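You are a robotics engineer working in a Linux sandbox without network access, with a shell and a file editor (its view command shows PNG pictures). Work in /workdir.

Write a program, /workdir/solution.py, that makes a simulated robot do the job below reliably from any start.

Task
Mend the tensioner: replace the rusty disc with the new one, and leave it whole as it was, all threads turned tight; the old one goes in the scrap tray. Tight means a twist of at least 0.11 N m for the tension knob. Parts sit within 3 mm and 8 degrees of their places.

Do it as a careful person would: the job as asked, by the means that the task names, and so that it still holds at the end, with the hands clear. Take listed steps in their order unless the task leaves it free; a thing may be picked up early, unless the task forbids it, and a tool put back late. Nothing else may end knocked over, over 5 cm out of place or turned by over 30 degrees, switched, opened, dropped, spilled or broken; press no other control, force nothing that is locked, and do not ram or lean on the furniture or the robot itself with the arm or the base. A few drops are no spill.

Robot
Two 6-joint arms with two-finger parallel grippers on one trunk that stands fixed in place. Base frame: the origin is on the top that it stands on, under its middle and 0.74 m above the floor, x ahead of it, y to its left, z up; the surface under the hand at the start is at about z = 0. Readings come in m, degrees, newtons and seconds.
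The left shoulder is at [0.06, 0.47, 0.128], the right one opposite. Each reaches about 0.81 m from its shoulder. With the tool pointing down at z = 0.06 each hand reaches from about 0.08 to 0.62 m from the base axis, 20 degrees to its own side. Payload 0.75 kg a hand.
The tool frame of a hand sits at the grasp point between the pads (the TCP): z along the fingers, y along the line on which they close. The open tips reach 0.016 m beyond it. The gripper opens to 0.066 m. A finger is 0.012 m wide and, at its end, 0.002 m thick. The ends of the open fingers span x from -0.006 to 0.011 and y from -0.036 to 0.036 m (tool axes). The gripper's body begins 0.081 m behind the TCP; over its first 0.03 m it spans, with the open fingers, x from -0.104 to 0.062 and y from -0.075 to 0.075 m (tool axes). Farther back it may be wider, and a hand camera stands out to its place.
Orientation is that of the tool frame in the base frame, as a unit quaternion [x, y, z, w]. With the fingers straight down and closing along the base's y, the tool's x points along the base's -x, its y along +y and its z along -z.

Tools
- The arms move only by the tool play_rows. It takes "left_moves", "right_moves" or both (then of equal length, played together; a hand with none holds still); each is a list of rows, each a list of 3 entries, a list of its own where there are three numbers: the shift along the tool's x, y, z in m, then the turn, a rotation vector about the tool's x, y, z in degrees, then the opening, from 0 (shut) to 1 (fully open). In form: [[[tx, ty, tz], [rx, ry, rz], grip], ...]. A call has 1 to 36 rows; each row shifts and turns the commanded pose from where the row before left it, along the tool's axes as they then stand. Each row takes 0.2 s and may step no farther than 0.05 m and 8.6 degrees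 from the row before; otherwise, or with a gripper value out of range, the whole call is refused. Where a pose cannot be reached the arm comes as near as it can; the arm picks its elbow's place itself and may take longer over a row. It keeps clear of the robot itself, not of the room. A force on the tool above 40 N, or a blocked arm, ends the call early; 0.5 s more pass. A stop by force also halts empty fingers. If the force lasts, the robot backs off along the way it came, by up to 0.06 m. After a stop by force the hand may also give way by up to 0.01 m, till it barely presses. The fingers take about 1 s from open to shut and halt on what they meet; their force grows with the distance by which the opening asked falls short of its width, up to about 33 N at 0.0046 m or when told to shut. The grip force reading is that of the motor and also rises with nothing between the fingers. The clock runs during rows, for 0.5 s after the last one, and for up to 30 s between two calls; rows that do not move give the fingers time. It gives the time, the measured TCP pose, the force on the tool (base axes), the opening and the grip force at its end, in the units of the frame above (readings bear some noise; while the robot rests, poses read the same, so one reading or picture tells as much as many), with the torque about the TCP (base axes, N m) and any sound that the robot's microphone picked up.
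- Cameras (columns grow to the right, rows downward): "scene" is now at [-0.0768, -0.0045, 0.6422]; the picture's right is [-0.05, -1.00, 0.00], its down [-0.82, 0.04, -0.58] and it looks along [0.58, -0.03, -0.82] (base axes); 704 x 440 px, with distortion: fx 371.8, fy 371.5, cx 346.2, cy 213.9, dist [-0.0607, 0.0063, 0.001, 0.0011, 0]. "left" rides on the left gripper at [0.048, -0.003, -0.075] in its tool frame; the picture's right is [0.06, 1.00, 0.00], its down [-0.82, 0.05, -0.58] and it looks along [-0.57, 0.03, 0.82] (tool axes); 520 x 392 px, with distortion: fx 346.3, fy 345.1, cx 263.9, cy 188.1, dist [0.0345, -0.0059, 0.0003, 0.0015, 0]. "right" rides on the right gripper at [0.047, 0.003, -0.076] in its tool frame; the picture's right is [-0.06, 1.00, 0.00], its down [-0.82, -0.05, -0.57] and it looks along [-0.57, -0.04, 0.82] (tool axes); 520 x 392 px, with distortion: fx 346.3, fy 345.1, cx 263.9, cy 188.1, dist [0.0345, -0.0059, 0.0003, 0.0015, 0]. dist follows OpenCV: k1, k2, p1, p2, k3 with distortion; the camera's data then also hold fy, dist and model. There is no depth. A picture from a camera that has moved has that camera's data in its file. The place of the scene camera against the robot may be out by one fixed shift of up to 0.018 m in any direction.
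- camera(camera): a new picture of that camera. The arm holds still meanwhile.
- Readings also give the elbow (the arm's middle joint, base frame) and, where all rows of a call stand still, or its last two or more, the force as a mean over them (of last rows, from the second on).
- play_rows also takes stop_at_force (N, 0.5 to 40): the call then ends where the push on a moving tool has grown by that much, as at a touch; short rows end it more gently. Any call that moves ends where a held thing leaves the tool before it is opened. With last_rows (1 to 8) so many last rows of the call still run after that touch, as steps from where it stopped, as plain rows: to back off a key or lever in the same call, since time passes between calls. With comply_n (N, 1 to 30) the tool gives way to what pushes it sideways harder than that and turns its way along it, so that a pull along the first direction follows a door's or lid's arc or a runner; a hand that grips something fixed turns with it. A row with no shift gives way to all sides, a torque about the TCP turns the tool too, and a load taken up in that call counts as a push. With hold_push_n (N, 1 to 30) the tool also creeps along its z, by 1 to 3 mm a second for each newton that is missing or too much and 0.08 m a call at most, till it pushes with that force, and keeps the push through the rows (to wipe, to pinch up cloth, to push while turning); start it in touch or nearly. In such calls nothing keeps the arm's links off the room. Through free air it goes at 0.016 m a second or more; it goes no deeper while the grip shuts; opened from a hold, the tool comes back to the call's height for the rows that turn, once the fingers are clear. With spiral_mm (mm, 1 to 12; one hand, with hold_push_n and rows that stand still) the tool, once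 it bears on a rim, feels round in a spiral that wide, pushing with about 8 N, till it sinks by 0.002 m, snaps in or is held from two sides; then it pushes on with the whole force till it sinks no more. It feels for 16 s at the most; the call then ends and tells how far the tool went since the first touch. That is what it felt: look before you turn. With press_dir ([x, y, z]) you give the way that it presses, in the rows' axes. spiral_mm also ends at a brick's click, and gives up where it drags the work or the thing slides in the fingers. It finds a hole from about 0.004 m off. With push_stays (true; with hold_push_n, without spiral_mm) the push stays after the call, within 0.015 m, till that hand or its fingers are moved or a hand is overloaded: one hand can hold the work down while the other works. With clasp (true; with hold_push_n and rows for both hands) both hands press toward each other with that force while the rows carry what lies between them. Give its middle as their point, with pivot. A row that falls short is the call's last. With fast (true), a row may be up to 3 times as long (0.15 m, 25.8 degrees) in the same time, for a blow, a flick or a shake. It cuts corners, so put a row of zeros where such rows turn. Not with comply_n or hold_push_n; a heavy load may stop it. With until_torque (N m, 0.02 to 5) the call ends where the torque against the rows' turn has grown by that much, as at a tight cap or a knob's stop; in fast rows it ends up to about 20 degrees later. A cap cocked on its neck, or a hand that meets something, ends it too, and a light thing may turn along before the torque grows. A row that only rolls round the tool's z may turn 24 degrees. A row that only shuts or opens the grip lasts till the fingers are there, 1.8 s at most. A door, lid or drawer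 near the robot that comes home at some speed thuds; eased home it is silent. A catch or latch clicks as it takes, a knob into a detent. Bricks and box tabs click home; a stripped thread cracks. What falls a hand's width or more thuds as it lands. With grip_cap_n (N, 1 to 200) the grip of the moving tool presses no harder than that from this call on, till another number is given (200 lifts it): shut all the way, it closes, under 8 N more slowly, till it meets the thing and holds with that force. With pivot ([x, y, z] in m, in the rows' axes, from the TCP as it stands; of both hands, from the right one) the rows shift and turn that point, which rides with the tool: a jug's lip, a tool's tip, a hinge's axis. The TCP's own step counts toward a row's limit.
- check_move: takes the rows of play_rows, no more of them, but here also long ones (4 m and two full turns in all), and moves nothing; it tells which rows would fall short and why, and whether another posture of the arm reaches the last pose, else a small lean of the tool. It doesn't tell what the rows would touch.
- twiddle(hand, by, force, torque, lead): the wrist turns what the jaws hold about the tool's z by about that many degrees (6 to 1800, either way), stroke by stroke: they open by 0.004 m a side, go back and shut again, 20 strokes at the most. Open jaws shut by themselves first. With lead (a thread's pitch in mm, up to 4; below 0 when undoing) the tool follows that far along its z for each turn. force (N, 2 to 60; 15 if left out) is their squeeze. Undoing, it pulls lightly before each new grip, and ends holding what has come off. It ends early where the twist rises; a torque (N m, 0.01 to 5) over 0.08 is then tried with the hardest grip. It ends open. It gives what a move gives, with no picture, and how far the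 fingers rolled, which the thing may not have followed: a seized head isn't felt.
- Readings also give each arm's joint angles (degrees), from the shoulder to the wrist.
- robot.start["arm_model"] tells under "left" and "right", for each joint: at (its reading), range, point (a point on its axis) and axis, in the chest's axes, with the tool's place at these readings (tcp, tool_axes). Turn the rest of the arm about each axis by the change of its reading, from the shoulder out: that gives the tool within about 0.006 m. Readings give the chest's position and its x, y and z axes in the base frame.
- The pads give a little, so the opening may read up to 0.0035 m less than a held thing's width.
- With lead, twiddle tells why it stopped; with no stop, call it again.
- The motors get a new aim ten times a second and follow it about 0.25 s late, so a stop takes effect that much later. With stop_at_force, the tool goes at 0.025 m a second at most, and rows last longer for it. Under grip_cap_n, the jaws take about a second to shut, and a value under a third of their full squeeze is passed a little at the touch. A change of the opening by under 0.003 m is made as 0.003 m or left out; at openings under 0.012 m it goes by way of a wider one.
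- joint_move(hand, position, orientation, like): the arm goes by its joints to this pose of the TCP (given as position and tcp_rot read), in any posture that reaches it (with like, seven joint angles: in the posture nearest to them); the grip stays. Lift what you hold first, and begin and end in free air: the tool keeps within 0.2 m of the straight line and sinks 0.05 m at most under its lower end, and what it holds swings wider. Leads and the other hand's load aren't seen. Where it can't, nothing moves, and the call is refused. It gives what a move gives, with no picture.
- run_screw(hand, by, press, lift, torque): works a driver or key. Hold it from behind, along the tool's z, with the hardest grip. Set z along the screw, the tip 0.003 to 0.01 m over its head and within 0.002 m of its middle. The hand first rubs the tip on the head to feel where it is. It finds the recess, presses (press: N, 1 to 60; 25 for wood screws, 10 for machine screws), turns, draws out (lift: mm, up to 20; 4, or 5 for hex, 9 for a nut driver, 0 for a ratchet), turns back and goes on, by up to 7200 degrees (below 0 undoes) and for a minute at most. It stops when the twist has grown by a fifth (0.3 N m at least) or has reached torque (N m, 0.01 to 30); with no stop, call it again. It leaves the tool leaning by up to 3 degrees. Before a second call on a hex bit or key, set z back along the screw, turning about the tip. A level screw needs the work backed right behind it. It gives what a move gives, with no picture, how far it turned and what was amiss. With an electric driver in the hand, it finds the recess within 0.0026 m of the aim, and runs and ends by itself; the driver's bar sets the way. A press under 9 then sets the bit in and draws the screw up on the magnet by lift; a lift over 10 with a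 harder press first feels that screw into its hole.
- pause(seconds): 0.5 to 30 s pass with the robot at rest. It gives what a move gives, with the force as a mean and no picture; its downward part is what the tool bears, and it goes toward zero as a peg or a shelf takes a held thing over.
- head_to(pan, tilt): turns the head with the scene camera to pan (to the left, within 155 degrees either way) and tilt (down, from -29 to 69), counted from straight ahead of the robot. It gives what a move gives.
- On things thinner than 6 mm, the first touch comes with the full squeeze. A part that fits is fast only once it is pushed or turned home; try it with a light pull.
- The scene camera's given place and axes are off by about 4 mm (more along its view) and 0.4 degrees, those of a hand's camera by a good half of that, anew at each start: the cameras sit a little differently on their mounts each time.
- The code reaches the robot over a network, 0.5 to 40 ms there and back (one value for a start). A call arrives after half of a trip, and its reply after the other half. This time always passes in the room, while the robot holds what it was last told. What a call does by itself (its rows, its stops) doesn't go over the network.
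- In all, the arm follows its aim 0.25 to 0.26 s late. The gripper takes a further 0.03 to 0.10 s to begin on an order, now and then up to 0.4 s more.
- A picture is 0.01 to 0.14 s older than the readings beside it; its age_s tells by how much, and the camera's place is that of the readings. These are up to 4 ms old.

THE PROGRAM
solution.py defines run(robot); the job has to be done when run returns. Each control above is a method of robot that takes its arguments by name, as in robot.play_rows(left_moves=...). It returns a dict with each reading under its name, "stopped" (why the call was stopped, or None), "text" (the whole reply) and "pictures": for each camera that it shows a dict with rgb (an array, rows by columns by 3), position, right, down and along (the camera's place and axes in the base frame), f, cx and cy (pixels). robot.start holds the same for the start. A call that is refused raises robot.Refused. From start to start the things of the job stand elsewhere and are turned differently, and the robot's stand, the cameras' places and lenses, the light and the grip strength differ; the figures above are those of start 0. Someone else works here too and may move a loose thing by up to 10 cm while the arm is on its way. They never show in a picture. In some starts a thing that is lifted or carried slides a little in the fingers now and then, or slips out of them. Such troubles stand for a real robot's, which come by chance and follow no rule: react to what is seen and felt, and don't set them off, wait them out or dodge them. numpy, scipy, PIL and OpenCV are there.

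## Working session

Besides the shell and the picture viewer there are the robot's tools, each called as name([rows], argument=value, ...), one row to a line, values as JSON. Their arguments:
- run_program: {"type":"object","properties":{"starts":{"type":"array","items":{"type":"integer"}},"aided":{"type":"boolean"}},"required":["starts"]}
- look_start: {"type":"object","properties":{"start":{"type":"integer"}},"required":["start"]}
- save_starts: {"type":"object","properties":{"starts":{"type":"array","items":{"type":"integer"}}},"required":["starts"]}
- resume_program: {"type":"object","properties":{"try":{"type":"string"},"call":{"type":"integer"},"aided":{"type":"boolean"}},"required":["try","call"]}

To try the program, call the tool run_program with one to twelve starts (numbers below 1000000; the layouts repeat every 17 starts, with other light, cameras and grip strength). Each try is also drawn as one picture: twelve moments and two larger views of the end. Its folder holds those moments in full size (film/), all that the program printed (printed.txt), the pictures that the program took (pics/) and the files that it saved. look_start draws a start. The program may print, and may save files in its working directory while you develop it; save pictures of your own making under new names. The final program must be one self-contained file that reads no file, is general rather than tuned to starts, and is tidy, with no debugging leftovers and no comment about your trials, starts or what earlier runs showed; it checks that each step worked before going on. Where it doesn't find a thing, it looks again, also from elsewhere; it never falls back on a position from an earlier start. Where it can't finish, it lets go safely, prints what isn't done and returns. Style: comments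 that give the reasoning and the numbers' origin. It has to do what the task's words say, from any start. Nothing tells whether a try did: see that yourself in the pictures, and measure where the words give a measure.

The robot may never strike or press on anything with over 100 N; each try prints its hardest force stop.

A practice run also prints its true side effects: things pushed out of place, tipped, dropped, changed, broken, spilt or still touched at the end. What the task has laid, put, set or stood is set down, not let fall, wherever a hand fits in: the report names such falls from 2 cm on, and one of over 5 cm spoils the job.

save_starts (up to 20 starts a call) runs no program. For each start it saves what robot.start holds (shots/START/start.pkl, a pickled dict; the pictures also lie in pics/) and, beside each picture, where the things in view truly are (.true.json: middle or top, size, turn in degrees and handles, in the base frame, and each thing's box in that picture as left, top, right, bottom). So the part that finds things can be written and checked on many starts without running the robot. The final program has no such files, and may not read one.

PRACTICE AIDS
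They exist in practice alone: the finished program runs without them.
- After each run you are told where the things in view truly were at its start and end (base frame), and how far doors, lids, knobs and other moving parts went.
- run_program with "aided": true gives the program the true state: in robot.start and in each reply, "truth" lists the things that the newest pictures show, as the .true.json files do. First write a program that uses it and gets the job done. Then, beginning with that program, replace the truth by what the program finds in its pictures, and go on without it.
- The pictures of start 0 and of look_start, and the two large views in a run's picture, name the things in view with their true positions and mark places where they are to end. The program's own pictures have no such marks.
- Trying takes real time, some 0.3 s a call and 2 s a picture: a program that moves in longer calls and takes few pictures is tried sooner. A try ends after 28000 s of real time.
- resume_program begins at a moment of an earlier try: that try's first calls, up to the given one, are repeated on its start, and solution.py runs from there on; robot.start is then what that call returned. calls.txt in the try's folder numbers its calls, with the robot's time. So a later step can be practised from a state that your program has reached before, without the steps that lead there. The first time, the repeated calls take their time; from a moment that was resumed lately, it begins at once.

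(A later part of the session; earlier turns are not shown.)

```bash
            while hand.joints[5] < ROLL_END - 20 * DEG:
                if hand.play(hand.rolling(ROLL_END - hand.joints[5], (8 if near else 23.5) * DEG), until_torque=0.1):
                    break
                dbg("  torque stop", hand.joints[5] / DEG, hand.torque)  # DBG
                if self.twist_holds():
                    hand.let_go()
                    self.face_deck()
                    return
            self.knob_height = max(self.knob_height - STROKE, KNOB_SEAT)
            dbg("  stroke", hand.reply["time"], self.knob_height / MM, hand.force, hand.torque, hand.width)  # DBG
            hand.let_go()
        raise Hitch("the knob does not get tight")

    # -- the steps -----------------------------------------------------------
    def free_new_disc(self):
        """If the deck lies on the new disc or too near it, slide the deck away by its knob."""
        hand = self.right
        for _ in range(3):
            if self.new.lost:
                self.search(self.new)
            frame = self.approach(hand, self.new, self.new.place)
            dbg("  room at new disc", self.room_to_grip(self.new, frame))  # DBG
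            if self.room_to_grip(self.new, frame) > 3 * MM:
                return
            away = -np.sign(apply(inv(self.deck), frame[:3, 3])[1]) * unit(self.deck[:3, 1] * [1, 1, 0])
            self.see_knob()
            self.grip_knob(None)
            # The soft arm trails by about 12 mm under this drag.
            hand.move(pose(36 * MM * away) @ hand.tool, pace=4 * MM, free=False, rest=False)
            hand.let_go()
            self.new.place = None
            self.survey()
        raise Hitch("the new disc cannot be got at")

    def bring(self, part, hand, put):
        """Get a part into a hand, by way of the other one if need be, and put it somewhere."""
        if part.lost:
            self.search(part)
        in_reach = hand is self.right if part.on_post else hand.spare(part.place[:3, 3]) > 0
        if not in_reach:
            other = self.left if hand is self.right else self.right
            self.pick(other, part)
            self.park(other, hand)
        self.pick(hand, part)
        put(hand)

    def scrap_old(self):
        """A disc that has slipped into the tray is laid down anew, unless the wall is in the fingers' way."""
        old = self.old
        if old.lost:
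            self.search(old)
        if not old.on_post and look_up(self.tray, old.place[:3, 3]) > 0:
            if self.room_to_grip(old, self.approach(self.left, old, old.place)) < 3 * MM:
                return
        self.bring(old, self.left, self.scrap)

    def fasten(self):
        """Put the knob back and tighten it. One that is tight too high up is cocked, and has to come off again."""
        if self.knob.on_post:
            self.see_knob()
        else:
            self.bring(self.knob, self.right, self.set_on)
        self.tighten()
        self.see_knob()
        if self.knob_height > KNOB_SEAT + 2.5 * MM:
            raise self.knob.miss_at(self.on_post(self.knob_height), "does not sit at its height")

    def make_safe(self):
        """Free the hands without dropping or dragging anything, and take them clear."""
        for hand in self.hands:
            if hand.opening == 0 and (hand.held is None or hand.held.on_post):
                hand.let_go()
            if hand.held:
                self.rise(hand)
                self.park(hand)
            self.withdraw(hand)

    def persist(self, step, survey=True):
        """Try a step until it works, looking at everything anew after each hitch."""
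        for attempt in range(TRIES):
            try:
                if attempt and survey:
                    self.make_safe()
                    if attempt > 1:
                        self.turn_head()
                    self.survey()
                step()
                return True
            except (Hitch, self.robot.Refused) as hitch:
                print(f"Hitch: {hitch}.")
                dbg("HITCH", hitch)  # DBG
        return False

    def steps(self):
        right = self.right
        return [
            ("find the tensioner and the parts", self.survey),
            ("free the new disc", self.free_new_disc),
            ("take the knob off", lambda: self.bring(self.knob, right, self.park)),
            ("take the cup and spring off", lambda: self.bring(self.cup, right, self.park)),
            ("put the rusty disc in the tray", self.scrap_old),
            ("put the new disc on", lambda: self.bring(self.new, right, self.put_on)),
            ("put the cup and spring back", lambda: self.bring(self.cup, right, self.put_on)),
            ("put the knob back and tighten it", self.fasten),
        ]
E
cat > src/z_run.py <<'E'
def run(robot):
    job = Job(robot)
    job = start_job(job)  # DBG
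    undone, stuck = [], False
    for name, step in job.steps():
        if skip(job, [n for n, _ in job.steps()].index(name)): continue  # DBG
        if stuck or not job.persist(step):
            undone.append(name)
            # Once the rusty disc is off the post, the tensioner can be put together wherever it lies.
            stuck = stuck or step != job.scrap_old or job.old.on_post
    if not job.persist(job.make_safe, survey=False):
        undone.append("take the hands clear")
    print("Not done: " + "; ".join(undone) + "." if undone else "Done.")
E
python - <<'E'
p='/workdir/src/c_hand.py'; s=open(p).read()
s=s.replace('''GAP = 9 * MM             # by so much the open jaws are wider than a part
''','''GAP = 9 * MM             # by so much the open jaws are wider than a part on the post
WIDE_GAP = 12 * MM       # and than a loose one, whose place is less sure
''')
open(p,'w').write(s)
s=open('/tmp/t1.py').read()
s=s.replace('f=job.approach(job.left,job.old,pose(job.tray)); out.append(f"tray {job.tray[:2].round(3)} ','room=np.minimum(job.tray,deck_distance(job.deck,GRID+TRAY_RIM*UP)-8*MM); tp=GRID[room>room.max()-2*MM].mean(0)+TRAY_FLOOR*UP; f=job.approach(job.left,job.old,pose(tp)); out.append(f"tray ')
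s=s.replace('''r{job.room_to_grip(part,f)/MM:.0f}")''','''r{job.room_to_grip(part,f)/MM:.0f} s{min(x.spare(f[:3,3]) for x in hands)/MM:.0f}")''')
s=s.replace('''{((f-job.on_post(0))[:2,3]/MM).round().astype(int)} ''','')
s='\n'.join(l for l in s.split('\n') if 'L stretch' not in l)
open('/tmp/t1.py','w').write(s)
E
./build.sh dev && python /tmp/t1.py | sed 's/  */ /g' | cut -c1-230
```

```text
0 deck [ 0.322 -0.048] tilt 0.0 new room 15 yaw 0 | kno 0 @[ 0.254 -0.1 ] r10 s93 | spr 0 @[ 0.254 -0.15 ] r11 s117 | rus 88 @[ 0.218 -0.04 ] r13 s18 | tray 0 room 16
1 deck [ 0.268 -0.095] tilt 0.0 new room 14 yaw 30 | kno 0 @[ 0.202 -0.12 ] r10 s57 | spr 0 @[ 0.202 -0.17 ] r11 s86 | rus -88 @[0.366 0. ] r10 s4 | tray 0 room 15
2 deck [ 0.256 -0.081] tilt 0.0 new room 15 yaw 30 | kno 0 @[ 0.19 -0.12] r10 s47 | spr 0 @[ 0.19 -0.17] r11 s77 | rus -88 @[0.354 0. ] r10 s10 | tray 0 room 16
3 deck [ 0.319 -0.035] tilt 0.0 new room 64 yaw -1 | kno -1 @[ 0.25 -0.1 ] r10 s90 | spr -1 @[ 0.25 -0.15] r11 s114 | rus 87 @[ 0.218 -0.04 ] r10 s18 | tray 87 room 14
4 deck [ 0.225 -0.029] tilt 0.0 new room 20 yaw 0 | kno -88 @[ 0.31 -0.09] r10 s110 | spr 0 @[ 0.158 -0.12 ] r11 s20 | rus -88 @[0.326 0. ] r12 s25 | tray 88 room 15
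5 deck [ 0.202 -0.034] tilt 5.5 new room 36 yaw -3 | kno -91 @[ 0.302 -0.15 ] r12 s153 | spr -63 @[ 0.11 -0.17] r12 s24 | rus -91 @[0.306 0.01 ] r8 s26 | tray 85 room 4
6 deck [ 0.271 -0.044] tilt 0.0 new room 13 yaw 30 | kno 0 @[ 0.202 -0.11 ] r10 s52 | spr 88 @[ 0.362 -0.06 ] r11 s56 | rus 0 @[0.202 0. ] r6 s15 | tray 0 room 16
7 deck [ 0.272 -0.096] tilt 8.4 new room 2 yaw 63 | kno -85 @[ 0.186 -0.13 ] r10 s49 | spr -85 @[ 0.19 -0.18] r10 s84 | rus 33 @[0.21 0.07] r8 s4 | tray 3 room 15
8 deck [ 0.32 -0.035] tilt 4.5 new room 68 yaw 0 | kno 88 @[ 0.418 -0.11 ] r11 s57 | spr 88 @[ 0.426 -0.06 ] r12 s15 | rus 88 @[ 0.214 -0.03 ] r13 s18 | tray 88 room 13
9 deck [ 0.259 -0.087] tilt 0.0 new room 16 yaw -0 | kno -0 @[ 0.19 -0.12] r10 s47 | spr -0 @[ 0.19 -0.17] r11 s77 | rus -88 @[0.362 0. ] r12 s6 | tray -0 room 15
10 deck [ 0.222 -0.042] tilt 0.0 new room 31 yaw -0 | kno -0 @[ 0.154 -0.12 ] r10 s17 | spr 88 @[ 0.314 -0.07 ] r11 s91 | rus 88 @[ 0.318 -0.01 ] r8 s20 | tray -0 room 15
11 deck [ 0.22 -0.026] tilt 0.0 new room 45 yaw 0 | kno 88 @[ 0.306 -0.09 ] r10 s112 | spr 0 @[ 0.154 -0.14 ] r11 s30 | rus 88 @[ 0.31 -0.01] r6 s24 | tray 0 room 15
12 deck [ 0.326 -0.042] tilt 0.0 new room 42 yaw -0 | kno -0 @[ 0.258 -0.1 ] r10 s97 | spr -0 @[ 0.258 -0.15 ] r11 s120 | rus -88 @[ 0.226 -0.05 ] r10 s19 | tray -0 room 15
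13 deck [ 0.301 -0.085] tilt 4.1 new room 74 yaw -1 | kno 87 @[ 0.402 -0.11 ] r11 s68 | spr 87 @[ 0.398 -0.17 ] r10 s113 | rus 87 @[0.202 0. ] r10 s15 | tray 87 room 12
14 deck [ 0.208 -0.044] tilt 0.0 new room 27 yaw -0 | kno 88 @[ 0.294 -0.11 ] r10 s128 | spr -0 @[ 0.13 -0.15] r11 s20 | rus 88 @[ 0.31 -0.01] r13 s24 | tray 88 room 14
15 deck [ 0.26 -0.093] tilt 0.0 new room 11 yaw 60 | kno 0 @[ 0.194 -0.12 ] r10 s50 | spr 0 @[ 0.194 -0.17 ] r11 s80 | rus 88 @[0.362 0. ] r13 s6 | tray 0 room 15
16 deck [ 0.317 -0.074] tilt 0.0 new room 21 yaw 0 | kno 0 @[ 0.25 -0.1 ] r10 s90 | spr 0 @[ 0.25 -0.15] r11 s114 | rus 88 @[ 0.214 -0.03 ] r13 s18 | tray 0 room 15
```

```bash
cd /workdir; ls; wc -l src/*.py; cat build.sh; cat src/a_head.py src/b_see.py
```

```text
build.sh
dev
lst.py
mont.py
old
pics
runs
shots
solution.py
src
start0
   98 src/a_head.py
  314 src/b_see.py
   91 src/b_table.py
  200 src/c_arm.py
  117 src/c_hand.py
  650 src/d_job.py
   13 src/z_run.py
 1483 total
#!/bin/bash
# build.sh [experiment.py | dev | final]
cd /workdir
case "$1" in
 final) cat src/[a-z]_*.py | grep -v '# DBG$' > solution.py;;
 dev) cat src/[a-z]_*.py dev/tail.py > solution.py;;
 *) cat src/[a-y]_*.py "$1" dev/tail.py > solution.py;;
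esac
python -c "import ast;ast.parse(open('/workdir/solution.py').read())"
"""Mend the yarn tensioner: swap its rusty disc for the new one."""
import itertools

import cv2
import numpy as np
from scipy.spatial.transform import Rotation

MM = 0.001
DEG = np.pi / 180
UP = np.array([0.0, 0.0, 1.0])
inv = np.linalg.inv

# ---------------------------------------------------------------------------
# Sizes of the kit, measured in calibrated pictures. A part's frame has its
# origin in the middle of its underside; the deck's y runs along the posts.
# ---------------------------------------------------------------------------
MAT_TOP = 9 * MM
DECK_HALF = np.array([40, 125, 15]) * MM
DECK_EDGE = 4 * MM                                # radius of its rounded edges
POST_Y = np.array([90, 30, -30, -90]) * MM
KNOB_COLOURS = ("orange", "purple", "teal", "brown")   # in the order of POST_Y
POST_TOP = 84 * MM                                # heights over the deck's foot
DISC_SEAT, CUP_SEAT, KNOB_SEAT = 46 * MM, 48 * MM, 73 * MM
KNOB_FREE = 79 * MM                               # the knob at the end of its thread
PITCH = 1 * MM
STAND_TOP = 19 * MM                               # where the spare disc lies
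TRAY_FLOOR, TRAY_RIM = 13 * MM, 29 * MM

# Round parts as rings of (radius, height).
KNOB = np.array([(12.45, 0), (13.25, 12.8), (10.5, 16.7)]) * MM
DISC = np.array([(10.25, 0), (15, 4)]) * MM
# The cup's wall mirrors the mat, so it is known by its rim and the spring in it.
CUP = np.array([(9.7, 11), (6.8, 24.2)]) * MM

# The fingertips: how far beyond the TCP, and their middle along the tool's x.
TIP, PAD = 15.35 * MM, 3.3 * MM

# Colours after white balance: ranges of hue (degrees), saturation and value.
COLOURS = {
    "mat": ((115, 170), (0.17, 1), (0.07, 9)),
    "white": ((0, 360), (0, 0.2), (0.27, 9)),
    "orange": ((15, 40), (0.55, 1), (0.2, 9)),
    "purple": ((250, 300), (0.25, 1), (0.15, 9)),
    "teal": ((168, 205), (0.3, 1), (0.13, 9)),
    "brown": ((8, 40), (0.35, 1), (0.13, 9)),
    "rust": ((5, 32), (0.45, 1), (0.1, 9)),
    "red": ((345, 372), (0.45, 1), (0.12, 9)),
    "pink": ((335, 372), (0.12, 1), (0.12, 9)),       # the red tray where it shines
}


def unit(v):
    return v / np.linalg.norm(v, axis=-1, keepdims=True)


def turn(x=0.0, y=0.0, z=0.0):
    """Rotation matrix of a rotation vector in radians."""
    return Rotation.from_rotvec([x, y, z]).as_matrix()


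def rotvec(matrix):
    return Rotation.from_matrix(matrix[:3, :3]).as_rotvec()


def pose(at=(0, 0, 0), axes=np.eye(3)):
    frame = np.eye(4)
    frame[:3, :3], frame[:3, 3] = axes, at
    return frame


def apply(frame, points):
    return np.asarray(points) @ frame[:3, :3].T + frame[:3, 3]


def raised(frame, height):
    return pose(frame[:3, 3] + height * UP, frame[:3, :3])


def heading(frame):
    """Turn of a frame about the vertical, read from its y axis."""
    return np.arctan2(-frame[0, 1], frame[1, 1])


def tilt(frame):
    return np.arccos(np.clip(frame[2, 2], -1, 1))


def between(start, end, part):
    """The pose a part of the way from one pose to another."""
    spin = rotvec(inv(start) @ end)
    return pose(start[:3, 3] + part * (end - start)[:3, 3], start[:3, :3] @ turn(*(part * spin)))


def apart(a, b):
    """Level distance between points."""
    return np.linalg.norm((a - b)[..., :2], axis=-1)


# ---------------------------------------------------------------------------
# Seeing: outlines of known shapes are fitted to colour edges.
# ---------------------------------------------------------------------------
def is_colour(rgb, names):
    """Which RGB values have one of the named colours; 'not x' negates."""
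    flat = np.ascontiguousarray(rgb.reshape(-1, 1, 3) / 255, np.float32)
    hue, sat, val = np.moveaxis(cv2.cvtColor(flat, cv2.COLOR_RGB2HSV).reshape(rgb.shape), -1, 0)
    hit = np.zeros(hue.shape, bool)
    for name in names.replace("not ", "").split():
        if name == "black":
            hit |= (val < 0.27) & (sat * val < 0.05)
            continue
        (h0, h1), (s0, s1), (v0, v1) = COLOURS[name]
        hit |= ((hue - h0) % 360 <= h1 - h0) & (sat >= s0) & (sat <= s1) & (val >= v0) & (val <= v1)
    return ~hit if names.startswith("not ") else hit


def white_balance(rgb):
    """Channel gains that make the bright, nearly grey pixels grey."""
    rgb = rgb.reshape(-1, 3).astype(np.float32)
    top = rgb.max(1)
    grey = rgb[(top >= np.percentile(top, 75)) & (top < 250) & (top - rgb.min(1) < 0.3 * top)]
    white = np.median(grey, 0) if len(grey) > 200 else np.ones(3, np.float32)
    return white.mean() / white


class Picture:
    """A picture with its lens and the camera's pose (right, down, along)."""

    def __init__(self, data, frame, gains):
        self.rgb = data["rgb"].astype(np.float32) * gains
        self.frame = frame
        self.lens = np.array([[data["f"], 0, data["cx"]], [0, data["fy"], data["cy"]], [0, 0, 1]])
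        self.dist = np.array(data["dist"], float)
        self.hidden = np.zeros(self.rgb.shape[:2], np.uint8)

    @property
    def eye(self):
        return self.frame[:3, 3]

    def project(self, points):
        local = apply(inv(self.frame), points)
        # Clipped, because the lens polynomial folds back far outside the view.
        x, y = np.moveaxis(np.clip(local[..., :2] / np.maximum(local[..., 2:], 1e-3), -1.6, 1.6), -1, 0)
        k1, k2, p1, p2, k3 = self.dist
        r2 = x * x + y * y
        scale = 1 + r2 * (k1 + r2 * (k2 + r2 * k3))
        bent = np.stack([x * scale + 2 * p1 * x * y + p2 * (r2 + 2 * x * x),
                         y * scale + 2 * p2 * x * y + p1 * (r2 + 2 * y * y)], -1)
        return bent * np.diag(self.lens)[:2] + self.lens[:2, 2]

    def on_plane(self, pixel, height):
        flat = cv2.undistortPoints(np.array([[pixel]], float), self.lens, self.dist).ravel()
        ray = self.frame[:3, :3] @ np.append(flat, 1)
        return self.eye + ray * (height - self.eye[2]) / ray[2]

    def sample(self, pixels, image=None):
        pixels = pixels.astype(np.float32)
        return cv2.remap(self.rgb if image is None else image, pixels[..., 0], pixels[..., 1], cv2.INTER_LINEAR)

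    def shows(self, pixels):
        """Which pixels lie inside the picture and are not behind the hand."""
        rows, cols = self.hidden.shape
        u, v = np.moveaxis(np.rint(pixels).astype(int), -1, 0)
        inside = (u > 2) & (u < cols - 3) & (v > 2) & (v < rows - 3)
        return inside & (self.hidden[np.clip(v, 0, rows - 1), np.clip(u, 0, cols - 1)] == 0)

    def share(self, points, colour):
        """The share of the points in view that show a colour; nan if hardly any are in view."""
        pixels = self.project(points)
        seen = self.shows(pixels)
        return is_colour(self.sample(pixels[None])[0], colour)[seen].mean() if seen.sum() > 3 else np.nan

    def cover(self, points, image=None, margin=2):
        """Paint the convex outline of some points into a mask (default: hidden)."""
        image = self.hidden if image is None else image
        hull = cv2.convexHull(np.rint(self.project(points)).astype(np.int32))
        cv2.fillConvexPoly(image, hull, 1)
        cv2.polylines(image, [hull], True, 1, 2 * margin + 1)
        return image

    def blobs(self, colour, height, radius):
        """Middles, on a level plane, of the patches about as big as a ball of that radius."""
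        mask = (is_colour(self.rgb, colour) & (self.hidden == 0)).astype(np.uint8)
        mask = cv2.morphologyEx(mask, cv2.MORPH_OPEN, np.ones((3, 3), np.uint8))
        _, _, stats, middles = cv2.connectedComponentsWithStats(mask)
        found = []
        for area, pixel in zip(stats[1:, cv2.CC_STAT_AREA], middles[1:]):
            point = self.on_plane(pixel, height)
            depth = (point - self.eye) @ self.frame[:3, 2]
            share = area / (np.pi * (radius * self.lens[0, 0] / depth) ** 2)
            if depth > 0 and 0.3 < share < 2.5:
                found.append((abs(np.log(share)), point))
        return [point for _, point in sorted(found, key=lambda item: item[0])[:4]]

    def edges(self, pixels, normals, inside, outside, reach):
        """Offsets along the normals to the edge between two colours, and which were found."""
        steps = np.arange(-reach - 4, reach + 4.01, 0.5)
        line = pixels[:, None] + normals[:, None] * steps[:, None]
        sideways = (normals[:, ::-1] * [1, -1])[:, None]
        profile = sum(self.sample(line + k * sideways) for k in (-1, 0, 1)) / 3
        mid = np.arange(8, len(steps) - 8)
        before, after = (sum(profile[:, mid + side * k] for k in (3, 4, 5)) / 3 for side in (-1, 1))
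        score = np.linalg.norm(profile[:, mid + 1] - profile[:, mid - 1], axis=-1)
        score *= is_colour(before, inside) * is_colour(after, outside) * self.shows(line[:, mid])
        score *= np.exp(-0.5 * (steps[mid] / reach) ** 2)
        best, row = score.argmax(1), np.arange(len(pixels))
        jump = (after - before)[row, best]
        found = (score[row, best] > 3) & (np.linalg.norm(jump, axis=1) > 12)
        # The middle of the colour's slope gives the edge to a fraction of a pixel.
        around = np.arange(-3, 4)
        near = mid[best][:, None] + around
        slope = profile[row[:, None], near + 1] - profile[row[:, None], near - 1]
        weight = np.maximum((slope * jump[:, None]).sum(-1), 0) ** 2
        return steps[mid[best]] + 0.5 * (weight * around).sum(1) / (weight.sum(1) + 1e-6), found


def ring_points(rings, count=16):
    angle = np.linspace(0, 2 * np.pi, count, endpoint=False)
    return np.array([(r * np.cos(a), r * np.sin(a), z) for r, z in rings for a in angle])


def round_outline(rings, eye, count=48):
    """Silhouette points and normals of a convex round body, seen from eye."""
    radii, heights = rings.T
    sight = unit(heights.mean() * UP - eye)
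    across = unit(np.cross(sight, [0.3, 1, 0]))
    angle = np.linspace(0, 2 * np.pi, count, endpoint=False)[:, None]
    normals = np.cos(angle) * across + np.sin(angle) * np.cross(sight, across)
    for _ in range(4):
        flat = np.linalg.norm(normals[:, :2], axis=1, keepdims=True) + 1e-9
        ring = (normals[:, 2:] * heights + flat * radii).argmax(1)
        points = np.c_[normals[:, :2] / flat * radii[ring, None], heights[ring]]
        ray = unit(points - eye)
        normals = unit(normals - ray * (normals * ray).sum(1, keepdims=True))
    return points, normals


def box_outline(eye):
    """Silhouette of the deck's rounded box, without its foot, which lies in shadow."""
    core, middle = DECK_HALF - DECK_EDGE, DECK_HALF[2] * UP
    points, normals = [], []
    for axis, count in enumerate((24, 72, 6)):
        others = [(axis + 1) % 3, (axis + 2) % 3]
        for signs in itertools.product((-1, 1), repeat=2):
            spine = np.zeros((count, 3))
            spine[:, axis] = np.linspace(-1, 1, count + 2)[1:-1]
            spine[:, others] = signs
            spine = spine * core + middle
            sight = spine[0] - eye
            sight[axis] = 0
            sine = DECK_EDGE / np.linalg.norm(sight)
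            normal = np.cross(unit(sight), np.eye(3)[axis])
            normal = normal * np.sign(normal[others] @ signs) * np.sqrt(1 - sine ** 2) - unit(sight) * sine
            if (normal[others] * signs > 0).all():
                edge = spine + DECK_EDGE * normal
                edge = edge[edge[:, 2] > 7 * MM]
                points.append(edge)
                normals.append(np.tile(normal, (len(edge), 1)))
    return np.concatenate(points), np.concatenate(normals)


def knob_seats(post=None, height=None):
    """Colour and place of each knob; that of one post is at another height, or off."""
    heights = [height if k == post else KNOB_SEAT for k in range(len(POST_Y))]
    return [(colour, np.array([0, y, z])) for colour, y, z in zip(KNOB_COLOURS, POST_Y, heights) if z]


def deck_shape(knobs):
    """The deck as a shape: a function from the eye to (points, normals, inside, outside)."""
    def shape(eye):
        yield *box_outline(eye), "white", "mat red"
        for colour, seat in knobs:
            points, normals = round_outline(KNOB, eye - seat)
            yield points + seat, normals, colour, "mat white"
    return shape


def round_shape(rings, inside, outside):
    return lambda eye: [(*round_outline(rings, eye), inside, outside)]


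def deck_hull():
    box = np.array(list(itertools.product((-1, 1), (-1, 1), (0, 2)))) * DECK_HALF
    stack = ring_points([(16 * MM, 2 * DECK_HALF[2]), (16 * MM, KNOB_SEAT + KNOB[-1, 1])])
    return [box] + [stack + [0, y, 0] for y in POST_Y]


def fit(picture, shape, guess, slack, reach):
    """Move a shape from its guessed pose onto the picture's edges.

    slack says how far the guess may be out: x, y, z (m) and three turns (rad),
    in the shape's axes. reach is the first search distance in pixels. Returns
    the pose, the number of outline points that lie on an edge, and their share
    of those in view.
    """
    frame, moved = guess, np.zeros(6)
    stiffness = 1 / np.maximum(slack, 1e-7) ** 2
    reaches = [reach * 0.7 ** k for k in range(9) if reach * 0.7 ** k > 2] + [2, 2]
    for reach in reaches:
        rows, misses, in_view = [np.zeros((0, 6))], [np.zeros(0)], 0
        for points, normals, inside, outside in shape(apply(inv(frame), picture.eye)):
            pixels = picture.project(apply(frame, points))
            seen = picture.shows(pixels)
            if not seen.any():
                continue
            points, normals, pixels = points[seen], normals[seen], pixels[seen]
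            across = unit((normals @ frame[:3, :3].T @ picture.frame[:3, :3])[:, :2])
            scale = ((picture.project(apply(frame, points + 1e-5 * normals)) - pixels) * across).sum(1) / 1e-5
            miss, found = picture.edges(pixels, across, inside, outside, reach)
            rows.append((np.c_[normals, np.cross(points, normals)] * scale[:, None])[found])
            misses.append(miss[found])
            in_view += len(points)
        rows, misses = np.concatenate(rows), np.concatenate(misses)
        step = np.zeros(6)
        for _ in range(3):                        # reweighted, so that stray edges drop out
            weighted = rows.T / (1 + ((misses - rows @ step) / (reach / 3)) ** 2)
            step = np.linalg.solve(weighted @ rows + np.diag(stiffness), weighted @ misses - stiffness * moved)
        moved += step
        frame = frame @ pose(step[:3], turn(*step[3:]))
    good = int((np.abs(misses - rows @ step) < 1).sum())
    return frame, good, good / max(in_view, 1)


def search_deck(picture, without=None, yaw=None):
    """The deck's pose from any two of its knobs, or from one and its yaw; None if it is not found."""
    height = MAT_TOP + KNOB_SEAT + 10 * MM
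    seen = [(post, point) for post, colour in enumerate(KNOB_COLOURS) if post != without
            for point in picture.blobs(colour, height, KNOB[1, 0])]
    guesses = []
    for (i, a), (j, b) in itertools.combinations_with_replacement(seen, 2):
        if a is b and yaw is not None:
            along = turn(z=yaw)[:, 1]
        elif i != j and abs(np.linalg.norm(a - b) / (POST_Y[i] - POST_Y[j]) - 1) < 0.2:
            along = unit(a - b)
        else:
            continue
        middle = (a + b - along * (POST_Y[i] + POST_Y[j])) / 2
        agree = {k for k, c in seen if np.linalg.norm(c - middle - along * POST_Y[k]) < 15 * MM}
        guesses.append((len(agree), j - i, pose([*middle[:2], MAT_TOP], turn(z=np.arctan2(-along[0], along[1])))))
    # It may lie tilted by some degrees, with an end on something else.
    slack = np.r_[[8 * MM] * 3, [5 * DEG] * 3]
    reach = 10 * MM * picture.lens[0, 0] / (picture.eye[2] - height)
    fits = [fit(picture, deck_shape(knob_seats(without)), guess, slack, reach)
            for _, _, guess in sorted(guesses, key=lambda item: item[:2], reverse=True)[:4]]
    fits = [found for found in fits if found[1] > 70 and found[2] > 0.3]
    return max(fits, key=lambda found: found[1])[0] if fits else None


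def finger_lines(width):
    """Straight edges of the fingers that the hand camera sees, in the tool frame.

    Each is (start, direction, length, outward side); fitted to hand pictures
    at several openings.
    """
    for side in (-1, 1):
        y = side * (width / 2 - 0.1 * MM)
        front, back = np.array([8.28 * MM, y, TIP]), np.array([-1.65 * MM, y, TIP])
        yield front, np.array([-1.0, 0, 0]), 10 * MM, [0, -side, 1]
        yield front + [0, side * 1.85 * MM, 0], np.array([0.2, side * 0.4416, -1]), 30 * MM, [1, 0, 1]
        yield back, np.array([-0.362, side * 0.102, -1]), 45 * MM, [0, -side, 0]


def finger_shape(width):
    def shape(eye):
        for start, direction, length, outward in finger_lines(width):
            points = start + direction * length * np.linspace(0.12, 0.88, 16)[:, None]
            normal = unit(np.cross(direction, start - eye))
            yield points, np.tile(normal * np.sign(normal @ outward), (16, 1)), "black", "not black"
    return shape


def hide_fingers(picture, tool, width):
    lines = list(finger_lines(width))
    for side, (_, upper, lower) in zip((-1, 1), (lines[:3], lines[3:])):
        corners = [upper[0], lower[0], upper[0] + upper[1] * 45 * MM, lower[0] + lower[1] * 85 * MM]
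        picture.cover(apply(tool, corners), margin=3)
        # Behind the tips the fingers widen and fill the picture's lower corners.
        base = [upper[0] + upper[1] * 30 * MM, lower[0] + lower[1] * 85 * MM]
        picture.cover(apply(tool, base + [corner + [0, side * 0.08, 0] for corner in base]), margin=3)


def rust_shares(picture, deck):
    """For each post, how much of its upper disc's face is rusty, on the side toward the camera."""
    shares = []
    for y in POST_Y:
        face = apply(deck, ring_points([(12 * MM, 2.5 * MM), (13.5 * MM, 3.2 * MM)], 32) + [0, y, DISC_SEAT])
        middle = face.mean(0)
        face = face[unit(face - middle)[:, :2] @ unit((picture.eye - middle)[:2]) > 0.3]
        shares.append(picture.share(face, "rust"))
    return np.nan_to_num(shares)


def front_light(picture, frame, rings):
    """Brightness along some rings, on the quarter that faces the camera."""
    points = ring_points(np.array(rings) * MM, 48)
    front = unit(points[:, :2]) @ unit(apply(inv(frame), picture.eye)[:2]) > 0.6
    return picture.sample(picture.project(apply(frame, points[front]))[None])[0].sum(-1) + 1


def spring_seen(picture, seat):
    """Whether bright coils stand over a cup's dark wall: 2.3 to 3.2 times as bright, against 0.7 without."""
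    coils = front_light(picture, seat, [(6.3, height) for height in (17, 19, 21, 23)])
    dbg("  spring", coils.mean() / front_light(picture, seat, [(9.2, 8), (9.2, 10)]).mean())  # DBG
    return coils.mean() > 1.5 * front_light(picture, seat, [(9.2, 8), (9.2, 10)]).mean()


def lower_disc_seen(picture, seat):
    """Whether the polished rim under a seat mirrors lights and darks; the bare deck is evenly shaded."""
    inside, outside = (front_light(picture, seat, [(radius, -3)]) for radius in (13.5, 17.5))
    dbg("  lower disc", np.log(inside / outside).std())  # DBG
    return np.log(inside / outside).std() > 0.15           # about 0.3 with the disc, under 0.1 without
```

```bash
cd /workdir; cat src/b_table.py src/c_arm.py
```

```text
# ---------------------------------------------------------------------------
# Maps of the table, on a grid that spans what the arms can reach.
# ---------------------------------------------------------------------------
CELL = 2 * MM
GRID = np.stack(np.meshgrid(np.arange(0.05, 0.56, CELL), np.arange(-0.5, 0.42, CELL), 0, indexing="ij"), -1)[:, :, 0]


def look_up(chart, points):
    index = np.rint((points[..., :2] - GRID[0, 0, :2]) / CELL).astype(int)
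    return chart[tuple(np.moveaxis(np.clip(index, 0, np.array(chart.shape) - 1), -1, 0))]


def from_above(picture, colour, height):
    """Where a level plane shows a colour, and where it is in view at all."""
    pixels = picture.project(GRID + height * UP)
    seen = picture.shows(pixels)
    smooth = cv2.GaussianBlur(picture.sample(pixels), (3, 3), 0)          # against the camera's grain
    return is_colour(smooth, colour) & seen, seen


def depth_inside(mask):
    return cv2.distanceTransform(mask.astype(np.uint8), cv2.DIST_L2, 5) * CELL


def outline(mask):
    """The convex outline of the big patches, filled."""
    filled = np.zeros(mask.shape, np.uint8)
    patches, _ = cv2.findContours(mask.astype(np.uint8), cv2.RETR_EXTERNAL, cv2.CHAIN_APPROX_SIMPLE)
    if patches:
        biggest = max(map(cv2.contourArea, patches))
        big = [patch for patch in patches if cv2.contourArea(patch) >= 0.2 * biggest]
        cv2.fillConvexPoly(filled, cv2.convexHull(np.concatenate(big)), 1)
    return filled > 0


def round_spots(picture, colour, radius, height, area):
    """Places in an area where a round patch of that colour and size stands alone, best first."""
    hit, seen = from_above(picture, colour, height)
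    span = int(1.8 * radius / CELL)
    away = np.hypot(*np.mgrid[-span:span + 1, -span:span + 1]) * CELL / radius
    shares = []
    for kernel in (away < 0.85, (away > 1.3) & (away < 1.8)):
        kernel = np.float32(kernel / kernel.sum())
        in_view = cv2.filter2D(np.float32(seen), -1, kernel)
        shares.append(np.where(in_view > 0.35, cv2.filter2D(np.float32(hit), -1, kernel) / (in_view + 1e-6), np.nan))
    score = np.nan_to_num(shares[0] - shares[1]) * area
    spots = []
    while score.max() > 0.45 and len(spots) < 3:
        spots.append(GRID.reshape(-1, 3)[score.argmax()] + height * UP)
        dbg("      spot", spots[-1], score.max())  # DBG
        score[np.linalg.norm(GRID[..., :2] - spots[-1][:2], axis=-1) < 2 * radius] = 0
    return spots


def hand_points(width):
    """Points on the fingers, the camera and the underside of the gripper's body (tool frame)."""
    fingers = [(x, side * y, TIP - back)
               for back in np.arange(0, 0.097, 0.008) for side in (-1, 1)
               for x in (8.3 * MM + 0.2 * back, 3.3 * MM, -1.7 * MM - 0.362 * back)
               for y in (width / 2, width / 2 + 2 * MM + 0.44 * back)]
    camera = itertools.product((0.03, 0.047, 0.065), (-0.018, 0, 0.018), (-0.066,))
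    body = itertools.product(np.linspace(-0.104, 0.062, 12), np.linspace(-0.075, 0.075, 11), (-0.081,))
    return np.array([*fingers, *camera, *body])


def box_distance(deck, points):
    """How far points are from the deck's body."""
    local = apply(inv(deck), points) - DECK_HALF[2] * UP
    return np.linalg.norm(np.maximum(np.abs(local) - DECK_HALF, 0), axis=-1)


def stack_distance(deck, points):
    """How far points are from the stacks on the deck's posts."""
    local = apply(inv(deck), points)
    beside = np.hypot(local[..., 0], np.abs(local[..., 1:2] - POST_Y).min(-1)) - DISC[1, 0]
    above = local[..., 2] - KNOB_SEAT - KNOB[-1, 1]
    return np.hypot(np.maximum(beside, 0), np.maximum(above, 0))


def deck_distance(deck, points):
    return np.minimum(box_distance(deck, points), stack_distance(deck, points))


def grounded(deck):
    """A deck's pose with its lowest rounded corner on the mat; level, unless it is clearly tilted."""
    if tilt(deck) < 1.8 * DEG:
        deck = pose(deck[:3, 3], turn(z=heading(deck)))
    middles = deck_hull()[0] - DECK_EDGE * np.sign(deck_hull()[0] - DECK_HALF[2] * UP)
    return raised(deck, MAT_TOP + DECK_EDGE - apply(deck, middles)[:, 2].min())


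# ---------------------------------------------------------------------------
# Moving: the joints are soft and have friction, so each trails its command by
# an angle that depends on the way it turns. That lag is learnt on the way and
# added to the commands.
# ---------------------------------------------------------------------------
FULL_OPENING = 66 * MM
DOWNWARD = np.diag([-1.0, 1.0, -1.0])    # tool axes in an upright thing's frame
DRIVEN = [0, 1, 3, 4, 5, 6]              # the six real joints among the seven listed
# Per joint, from commanded against read angles: half the width of its dead
# band, and how its middle shifts per metre that the hand is farther out than 0.3 m.
DEAD_BAND = np.array([0.18, 1.05, 0.38, 0.17, 0.22, 0.25]) * DEG
SAG = np.array([0, -3.5, 0.9, 0, 0, 0]) * DEG
REACH = 0.565                            # level, from the shoulder: the elbow is then bent by 35 degrees
MAST = 0.178                             # from the mast's axis: check_move's 0.169, and the command's lead
BEARS = 4.5                              # N; a free hand reads up to about 3


class Hitch(Exception):
    """Something did not go as planned; the step may be tried again."""


class Arm:
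    def __init__(self, robot, side):
        self.robot, self.side = robot, side
        model, chest = robot.start["arm_model"][side], np.array(robot.start["chest position"])
        self.zero = np.radians(model["at"])[DRIVEN]
        self.points = np.array(model["point"])[DRIVEN] + chest
        self.axes = unit(np.array(model["axis"])[DRIVEN])
        self.home = pose(model["tcp"] + chest, Rotation.from_matrix(np.transpose(model["tool_axes"])).as_matrix())
        self.shoulder = self.points[1]
        # The true hand is turned about its TCP and shifted against the readings.
        self.skew, self.shift = np.eye(3), np.zeros(3)
        # Per joint: the middle and half width of its dead band, and their covariance.
        self.lag = np.c_[np.zeros(6), DEAD_BAND]
        self.doubt = np.tile(np.diag([0.25 * DEG, 0.07 * DEG]) ** 2, (6, 1, 1))
        self.barred = []                  # places where it fell short
        self.note(robot.start)
        self.aim, self.opening = self.read, 1.0

    def note(self, reply):
        def value(name):
            return reply[f"{self.side}_{name}"]
        self.reply = reply
        self.read = pose(value("position"), Rotation.from_quat(value("tcp_rot")).as_matrix())
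        self.joints = self.solve(self.read, np.radians(value("joint angles"))[DRIVEN])
        self.width = value("grip_width")
        self.force, self.torque = np.array(value("contact_force")), np.array(value("ft_torque"))

    @property
    def tool(self):
        """Where the hand truly is."""
        return pose(self.read[:3, 3] + self.shift, self.skew @ self.read[:3, :3])

    def as_read(self, frame):
        return pose(frame[:3, 3] - self.shift, self.skew.T @ frame[:3, :3])

    def forward(self, joints):
        """The tool's pose and the Jacobian at some joint angles."""
        frame, lines = np.eye(4), []
        for point, axis, angle in zip(self.points, self.axes, joints - self.zero):
            lines.append((apply(frame, point), frame[:3, :3] @ axis))
            axes = cv2.Rodrigues(axis * angle)[0]
            frame = frame @ pose(point - axes @ point, axes)
        frame = frame @ self.home
        origins, axes = np.moveaxis(lines, 1, 0)
        return frame, np.c_[np.cross(axes, frame[:3, 3] - origins), axes].T

    def solve(self, frame, joints):
        for _ in range(25):
            now, jacobian = self.forward(joints)
            miss = np.r_[frame[:3, 3] - now[:3, 3], rotvec(frame[:3, :3] @ now[:3, :3].T)]
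            if np.abs(miss).max() < 1e-5:
                break
            step = np.linalg.solve(jacobian.T @ jacobian + 1e-6 * np.eye(6), jacobian.T @ miss)
            joints = joints + np.clip(step, -0.3, 0.3)
        return joints

    def stretch(self, goal):
        """From shoulder to wrist: 0.606 m with the arm straight, 0.57 with the elbow at 40 degrees."""
        return np.linalg.norm(apply(goal @ inv(self.home), self.points[4]) - self.shoulder)

    def eased(self, goal):
        """A pose on the way, leaning outward as far as it takes to keep the elbow bent."""
        axis = unit(np.cross(goal[:3, 3] - self.shoulder, UP))
        for angle in np.arange(20) * DEG:
            leaning = pose(goal[:3, 3], turn(*(angle * axis)) @ goal[:3, :3])
            if self.stretch(leaning) < 0.572:
                break
        return leaning

    def spare(self, points):
        """How far points on the table lie within the upright hand's reach, the arm clear of the head's mast."""
        out = (points - self.shoulder)[..., :2]
        part = np.clip(-out @ self.shoulder[:2] / (out ** 2).sum(-1), 0, 1)
        passes = np.linalg.norm(self.shoulder[:2] + part[..., None] * out, axis=-1)
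        barred = [apart(points, place) - 15 * MM for place in self.barred]
        return np.min([REACH - np.linalg.norm(out, axis=-1), passes - MAST, *barred], 0)

    def command(self, joints, way=0):
        """The pose to command so that the joints come to these angles, turning this way."""
        out = apart(self.forward(joints)[0][:3, 3], self.shoulder) - 0.3
        return self.forward(joints + SAG * out + self.lag[:, 0] + way * self.lag[:, 1])[0]

    def play(self, rows, **options):
        """Play rows; False if one of the options stopped them."""
        for first in range(0, len(rows), 36):
            self.note(self.robot.play_rows(**{f"{self.side}_moves": rows[first:first + 36]}, **options))
            stopped, short = self.reply["stopped"], "out of reach" in self.reply["text"]
            if stopped or short or "hold_push_n" in options:
                # A stop sets the command to the measured pose; otherwise it is only guessed.
                self.aim = self.read if stopped else self.command(self.joints)
                self.doubt[:, 0, 0] += ((0.15 if stopped else 0.6) * DEG) ** 2
            if short:
                self.barred.append(self.tool[:3, 3])
            if short or (stopped and ("limit" in stopped or "block" in stopped)):
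                raise Hitch(f"the {self.side} arm did not get through")
            if stopped:
                return False
        return True

    def rows_to(self, goal):
        """Rows that take the command to a pose."""
        shift, spin = apply(inv(self.aim), goal[:3, 3]), rotvec(inv(self.aim) @ goal)
        count = int(max(np.linalg.norm(shift) / 0.049, np.linalg.norm(spin) / (8.5 * DEG))) + 1
        self.aim = goal
        return [[(turn(*(-spin * k / count)) @ shift / count).tolist(), (spin / count / DEG).tolist(), self.opening]
                for k in range(count)]

    def move(self, *goals, pace=35 * MM, free=True, rest=True, **options):
        """Go straight from goal to goal, by pace a row at most.

        free: nothing is touched, so what is missing at the end is lag to learn.
        rest: end in the middle of the dead band, where the joints do not creep.
        """
        if max(map(self.stretch, goals)) > 0.59:
            raise Hitch(f"a place is too far for the {self.side} arm")
        rows, joints, here = [], self.joints, self.read
        for goal in map(self.as_read, goals):
            shift, spin = (goal - here)[:3, 3], rotvec(inv(here) @ goal)
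            count = int(1.5 * max(np.linalg.norm(shift) / pace, np.linalg.norm(spin) / (7.5 * DEG))) + 2
            for part in np.linspace(0, 1, count + 1)[1:]:
                ahead = self.solve(between(here, goal, part * part * (3 - 2 * part)), joints)   # eased
                way = np.clip((ahead - joints) / (0.02 * DEG), -1, 1)
                joints = ahead
                rows += self.rows_to(self.command(joints, way))
            here = goal
        rows += self.still() + (self.rows_to(self.command(joints)) if rest else [])
        travel = np.linalg.norm((here - self.read)[:3, 3])
        self.doubt += np.diag([0.02 * DEG + travel * 0.8 * DEG, 0.005 * DEG + travel * 0.3 * DEG]) ** 2
        if self.play(rows, **options) and free:
            for k in np.flatnonzero(np.abs(way) > 0.9):        # a Kalman step for each joint that ran
                seen = np.array([1, way[k]])
                gain = self.doubt[k] @ seen / (seen @ self.doubt[k] @ seen + (0.14 * DEG) ** 2)
                self.lag[k] += gain * np.clip(joints[k] - self.joints[k], -1 * DEG, 1 * DEG)
                self.doubt[k] -= np.outer(gain, seen @ self.doubt[k])
        dbg("       move", self.side[0], len(rows), self.miss(goals[-1]) / MM, "F", self.force, "" if free else "*")  # DBG

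    def miss(self, goal):
        return (goal - self.tool)[:3, 3]

    def settle(self, goal, within=1 * MM, tries=4):
        """Go to a pose in free air and correct until the readings agree."""
        for _ in range(tries):
            if np.linalg.norm(self.miss(goal)) < within:
                return
            self.move(goal, pace=15 * MM)
        if np.linalg.norm(self.miss(goal)) > 4 * MM:
            raise Hitch(f"the {self.side} hand does not come to its place")

    def press(self, goal):
        """Go slowly down to a pose; True if the hand then bears on something."""
        self.move(goal, pace=4 * MM, free=False, rest=False)
        return self.force[2] > BEARS

    def feel(self, goal):
        """Creep down to a pose, or to a light touch: at 6 mm a second, the late stop adds little force."""
        self.move(goal, pace=1.3 * MM, free=False, rest=False, stop_at_force=4)

    def lean(self, offset=np.zeros(3)):
        """Rows that aim at an offset from where the arm is, inside the dead band.

        A blocked arm then pushes with about 0.7 N a millimetre; a free one only creeps.
        """
        return self.rows_to(self.command(self.solve(pose(offset) @ self.read, self.joints)))

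    def still(self, count=1):
        return [[[0, 0, 0], [0, 0, 0], self.opening]] * count

    def rolling(self, angle, pace=23.5 * DEG):
        """Rows that turn about the tool's own axis; positive is clockwise seen from above."""
        count = int(abs(angle) / pace) + 1
        self.aim = self.aim @ pose(axes=turn(z=angle))
        return [[[0, 0, 0], [0, 0, angle / count / DEG], self.opening]] * count

    def opening_to(self, width):
        """A row that lasts until the fingers are there."""
        self.opening = min(width / FULL_OPENING, 1.0)
        return self.still()
```

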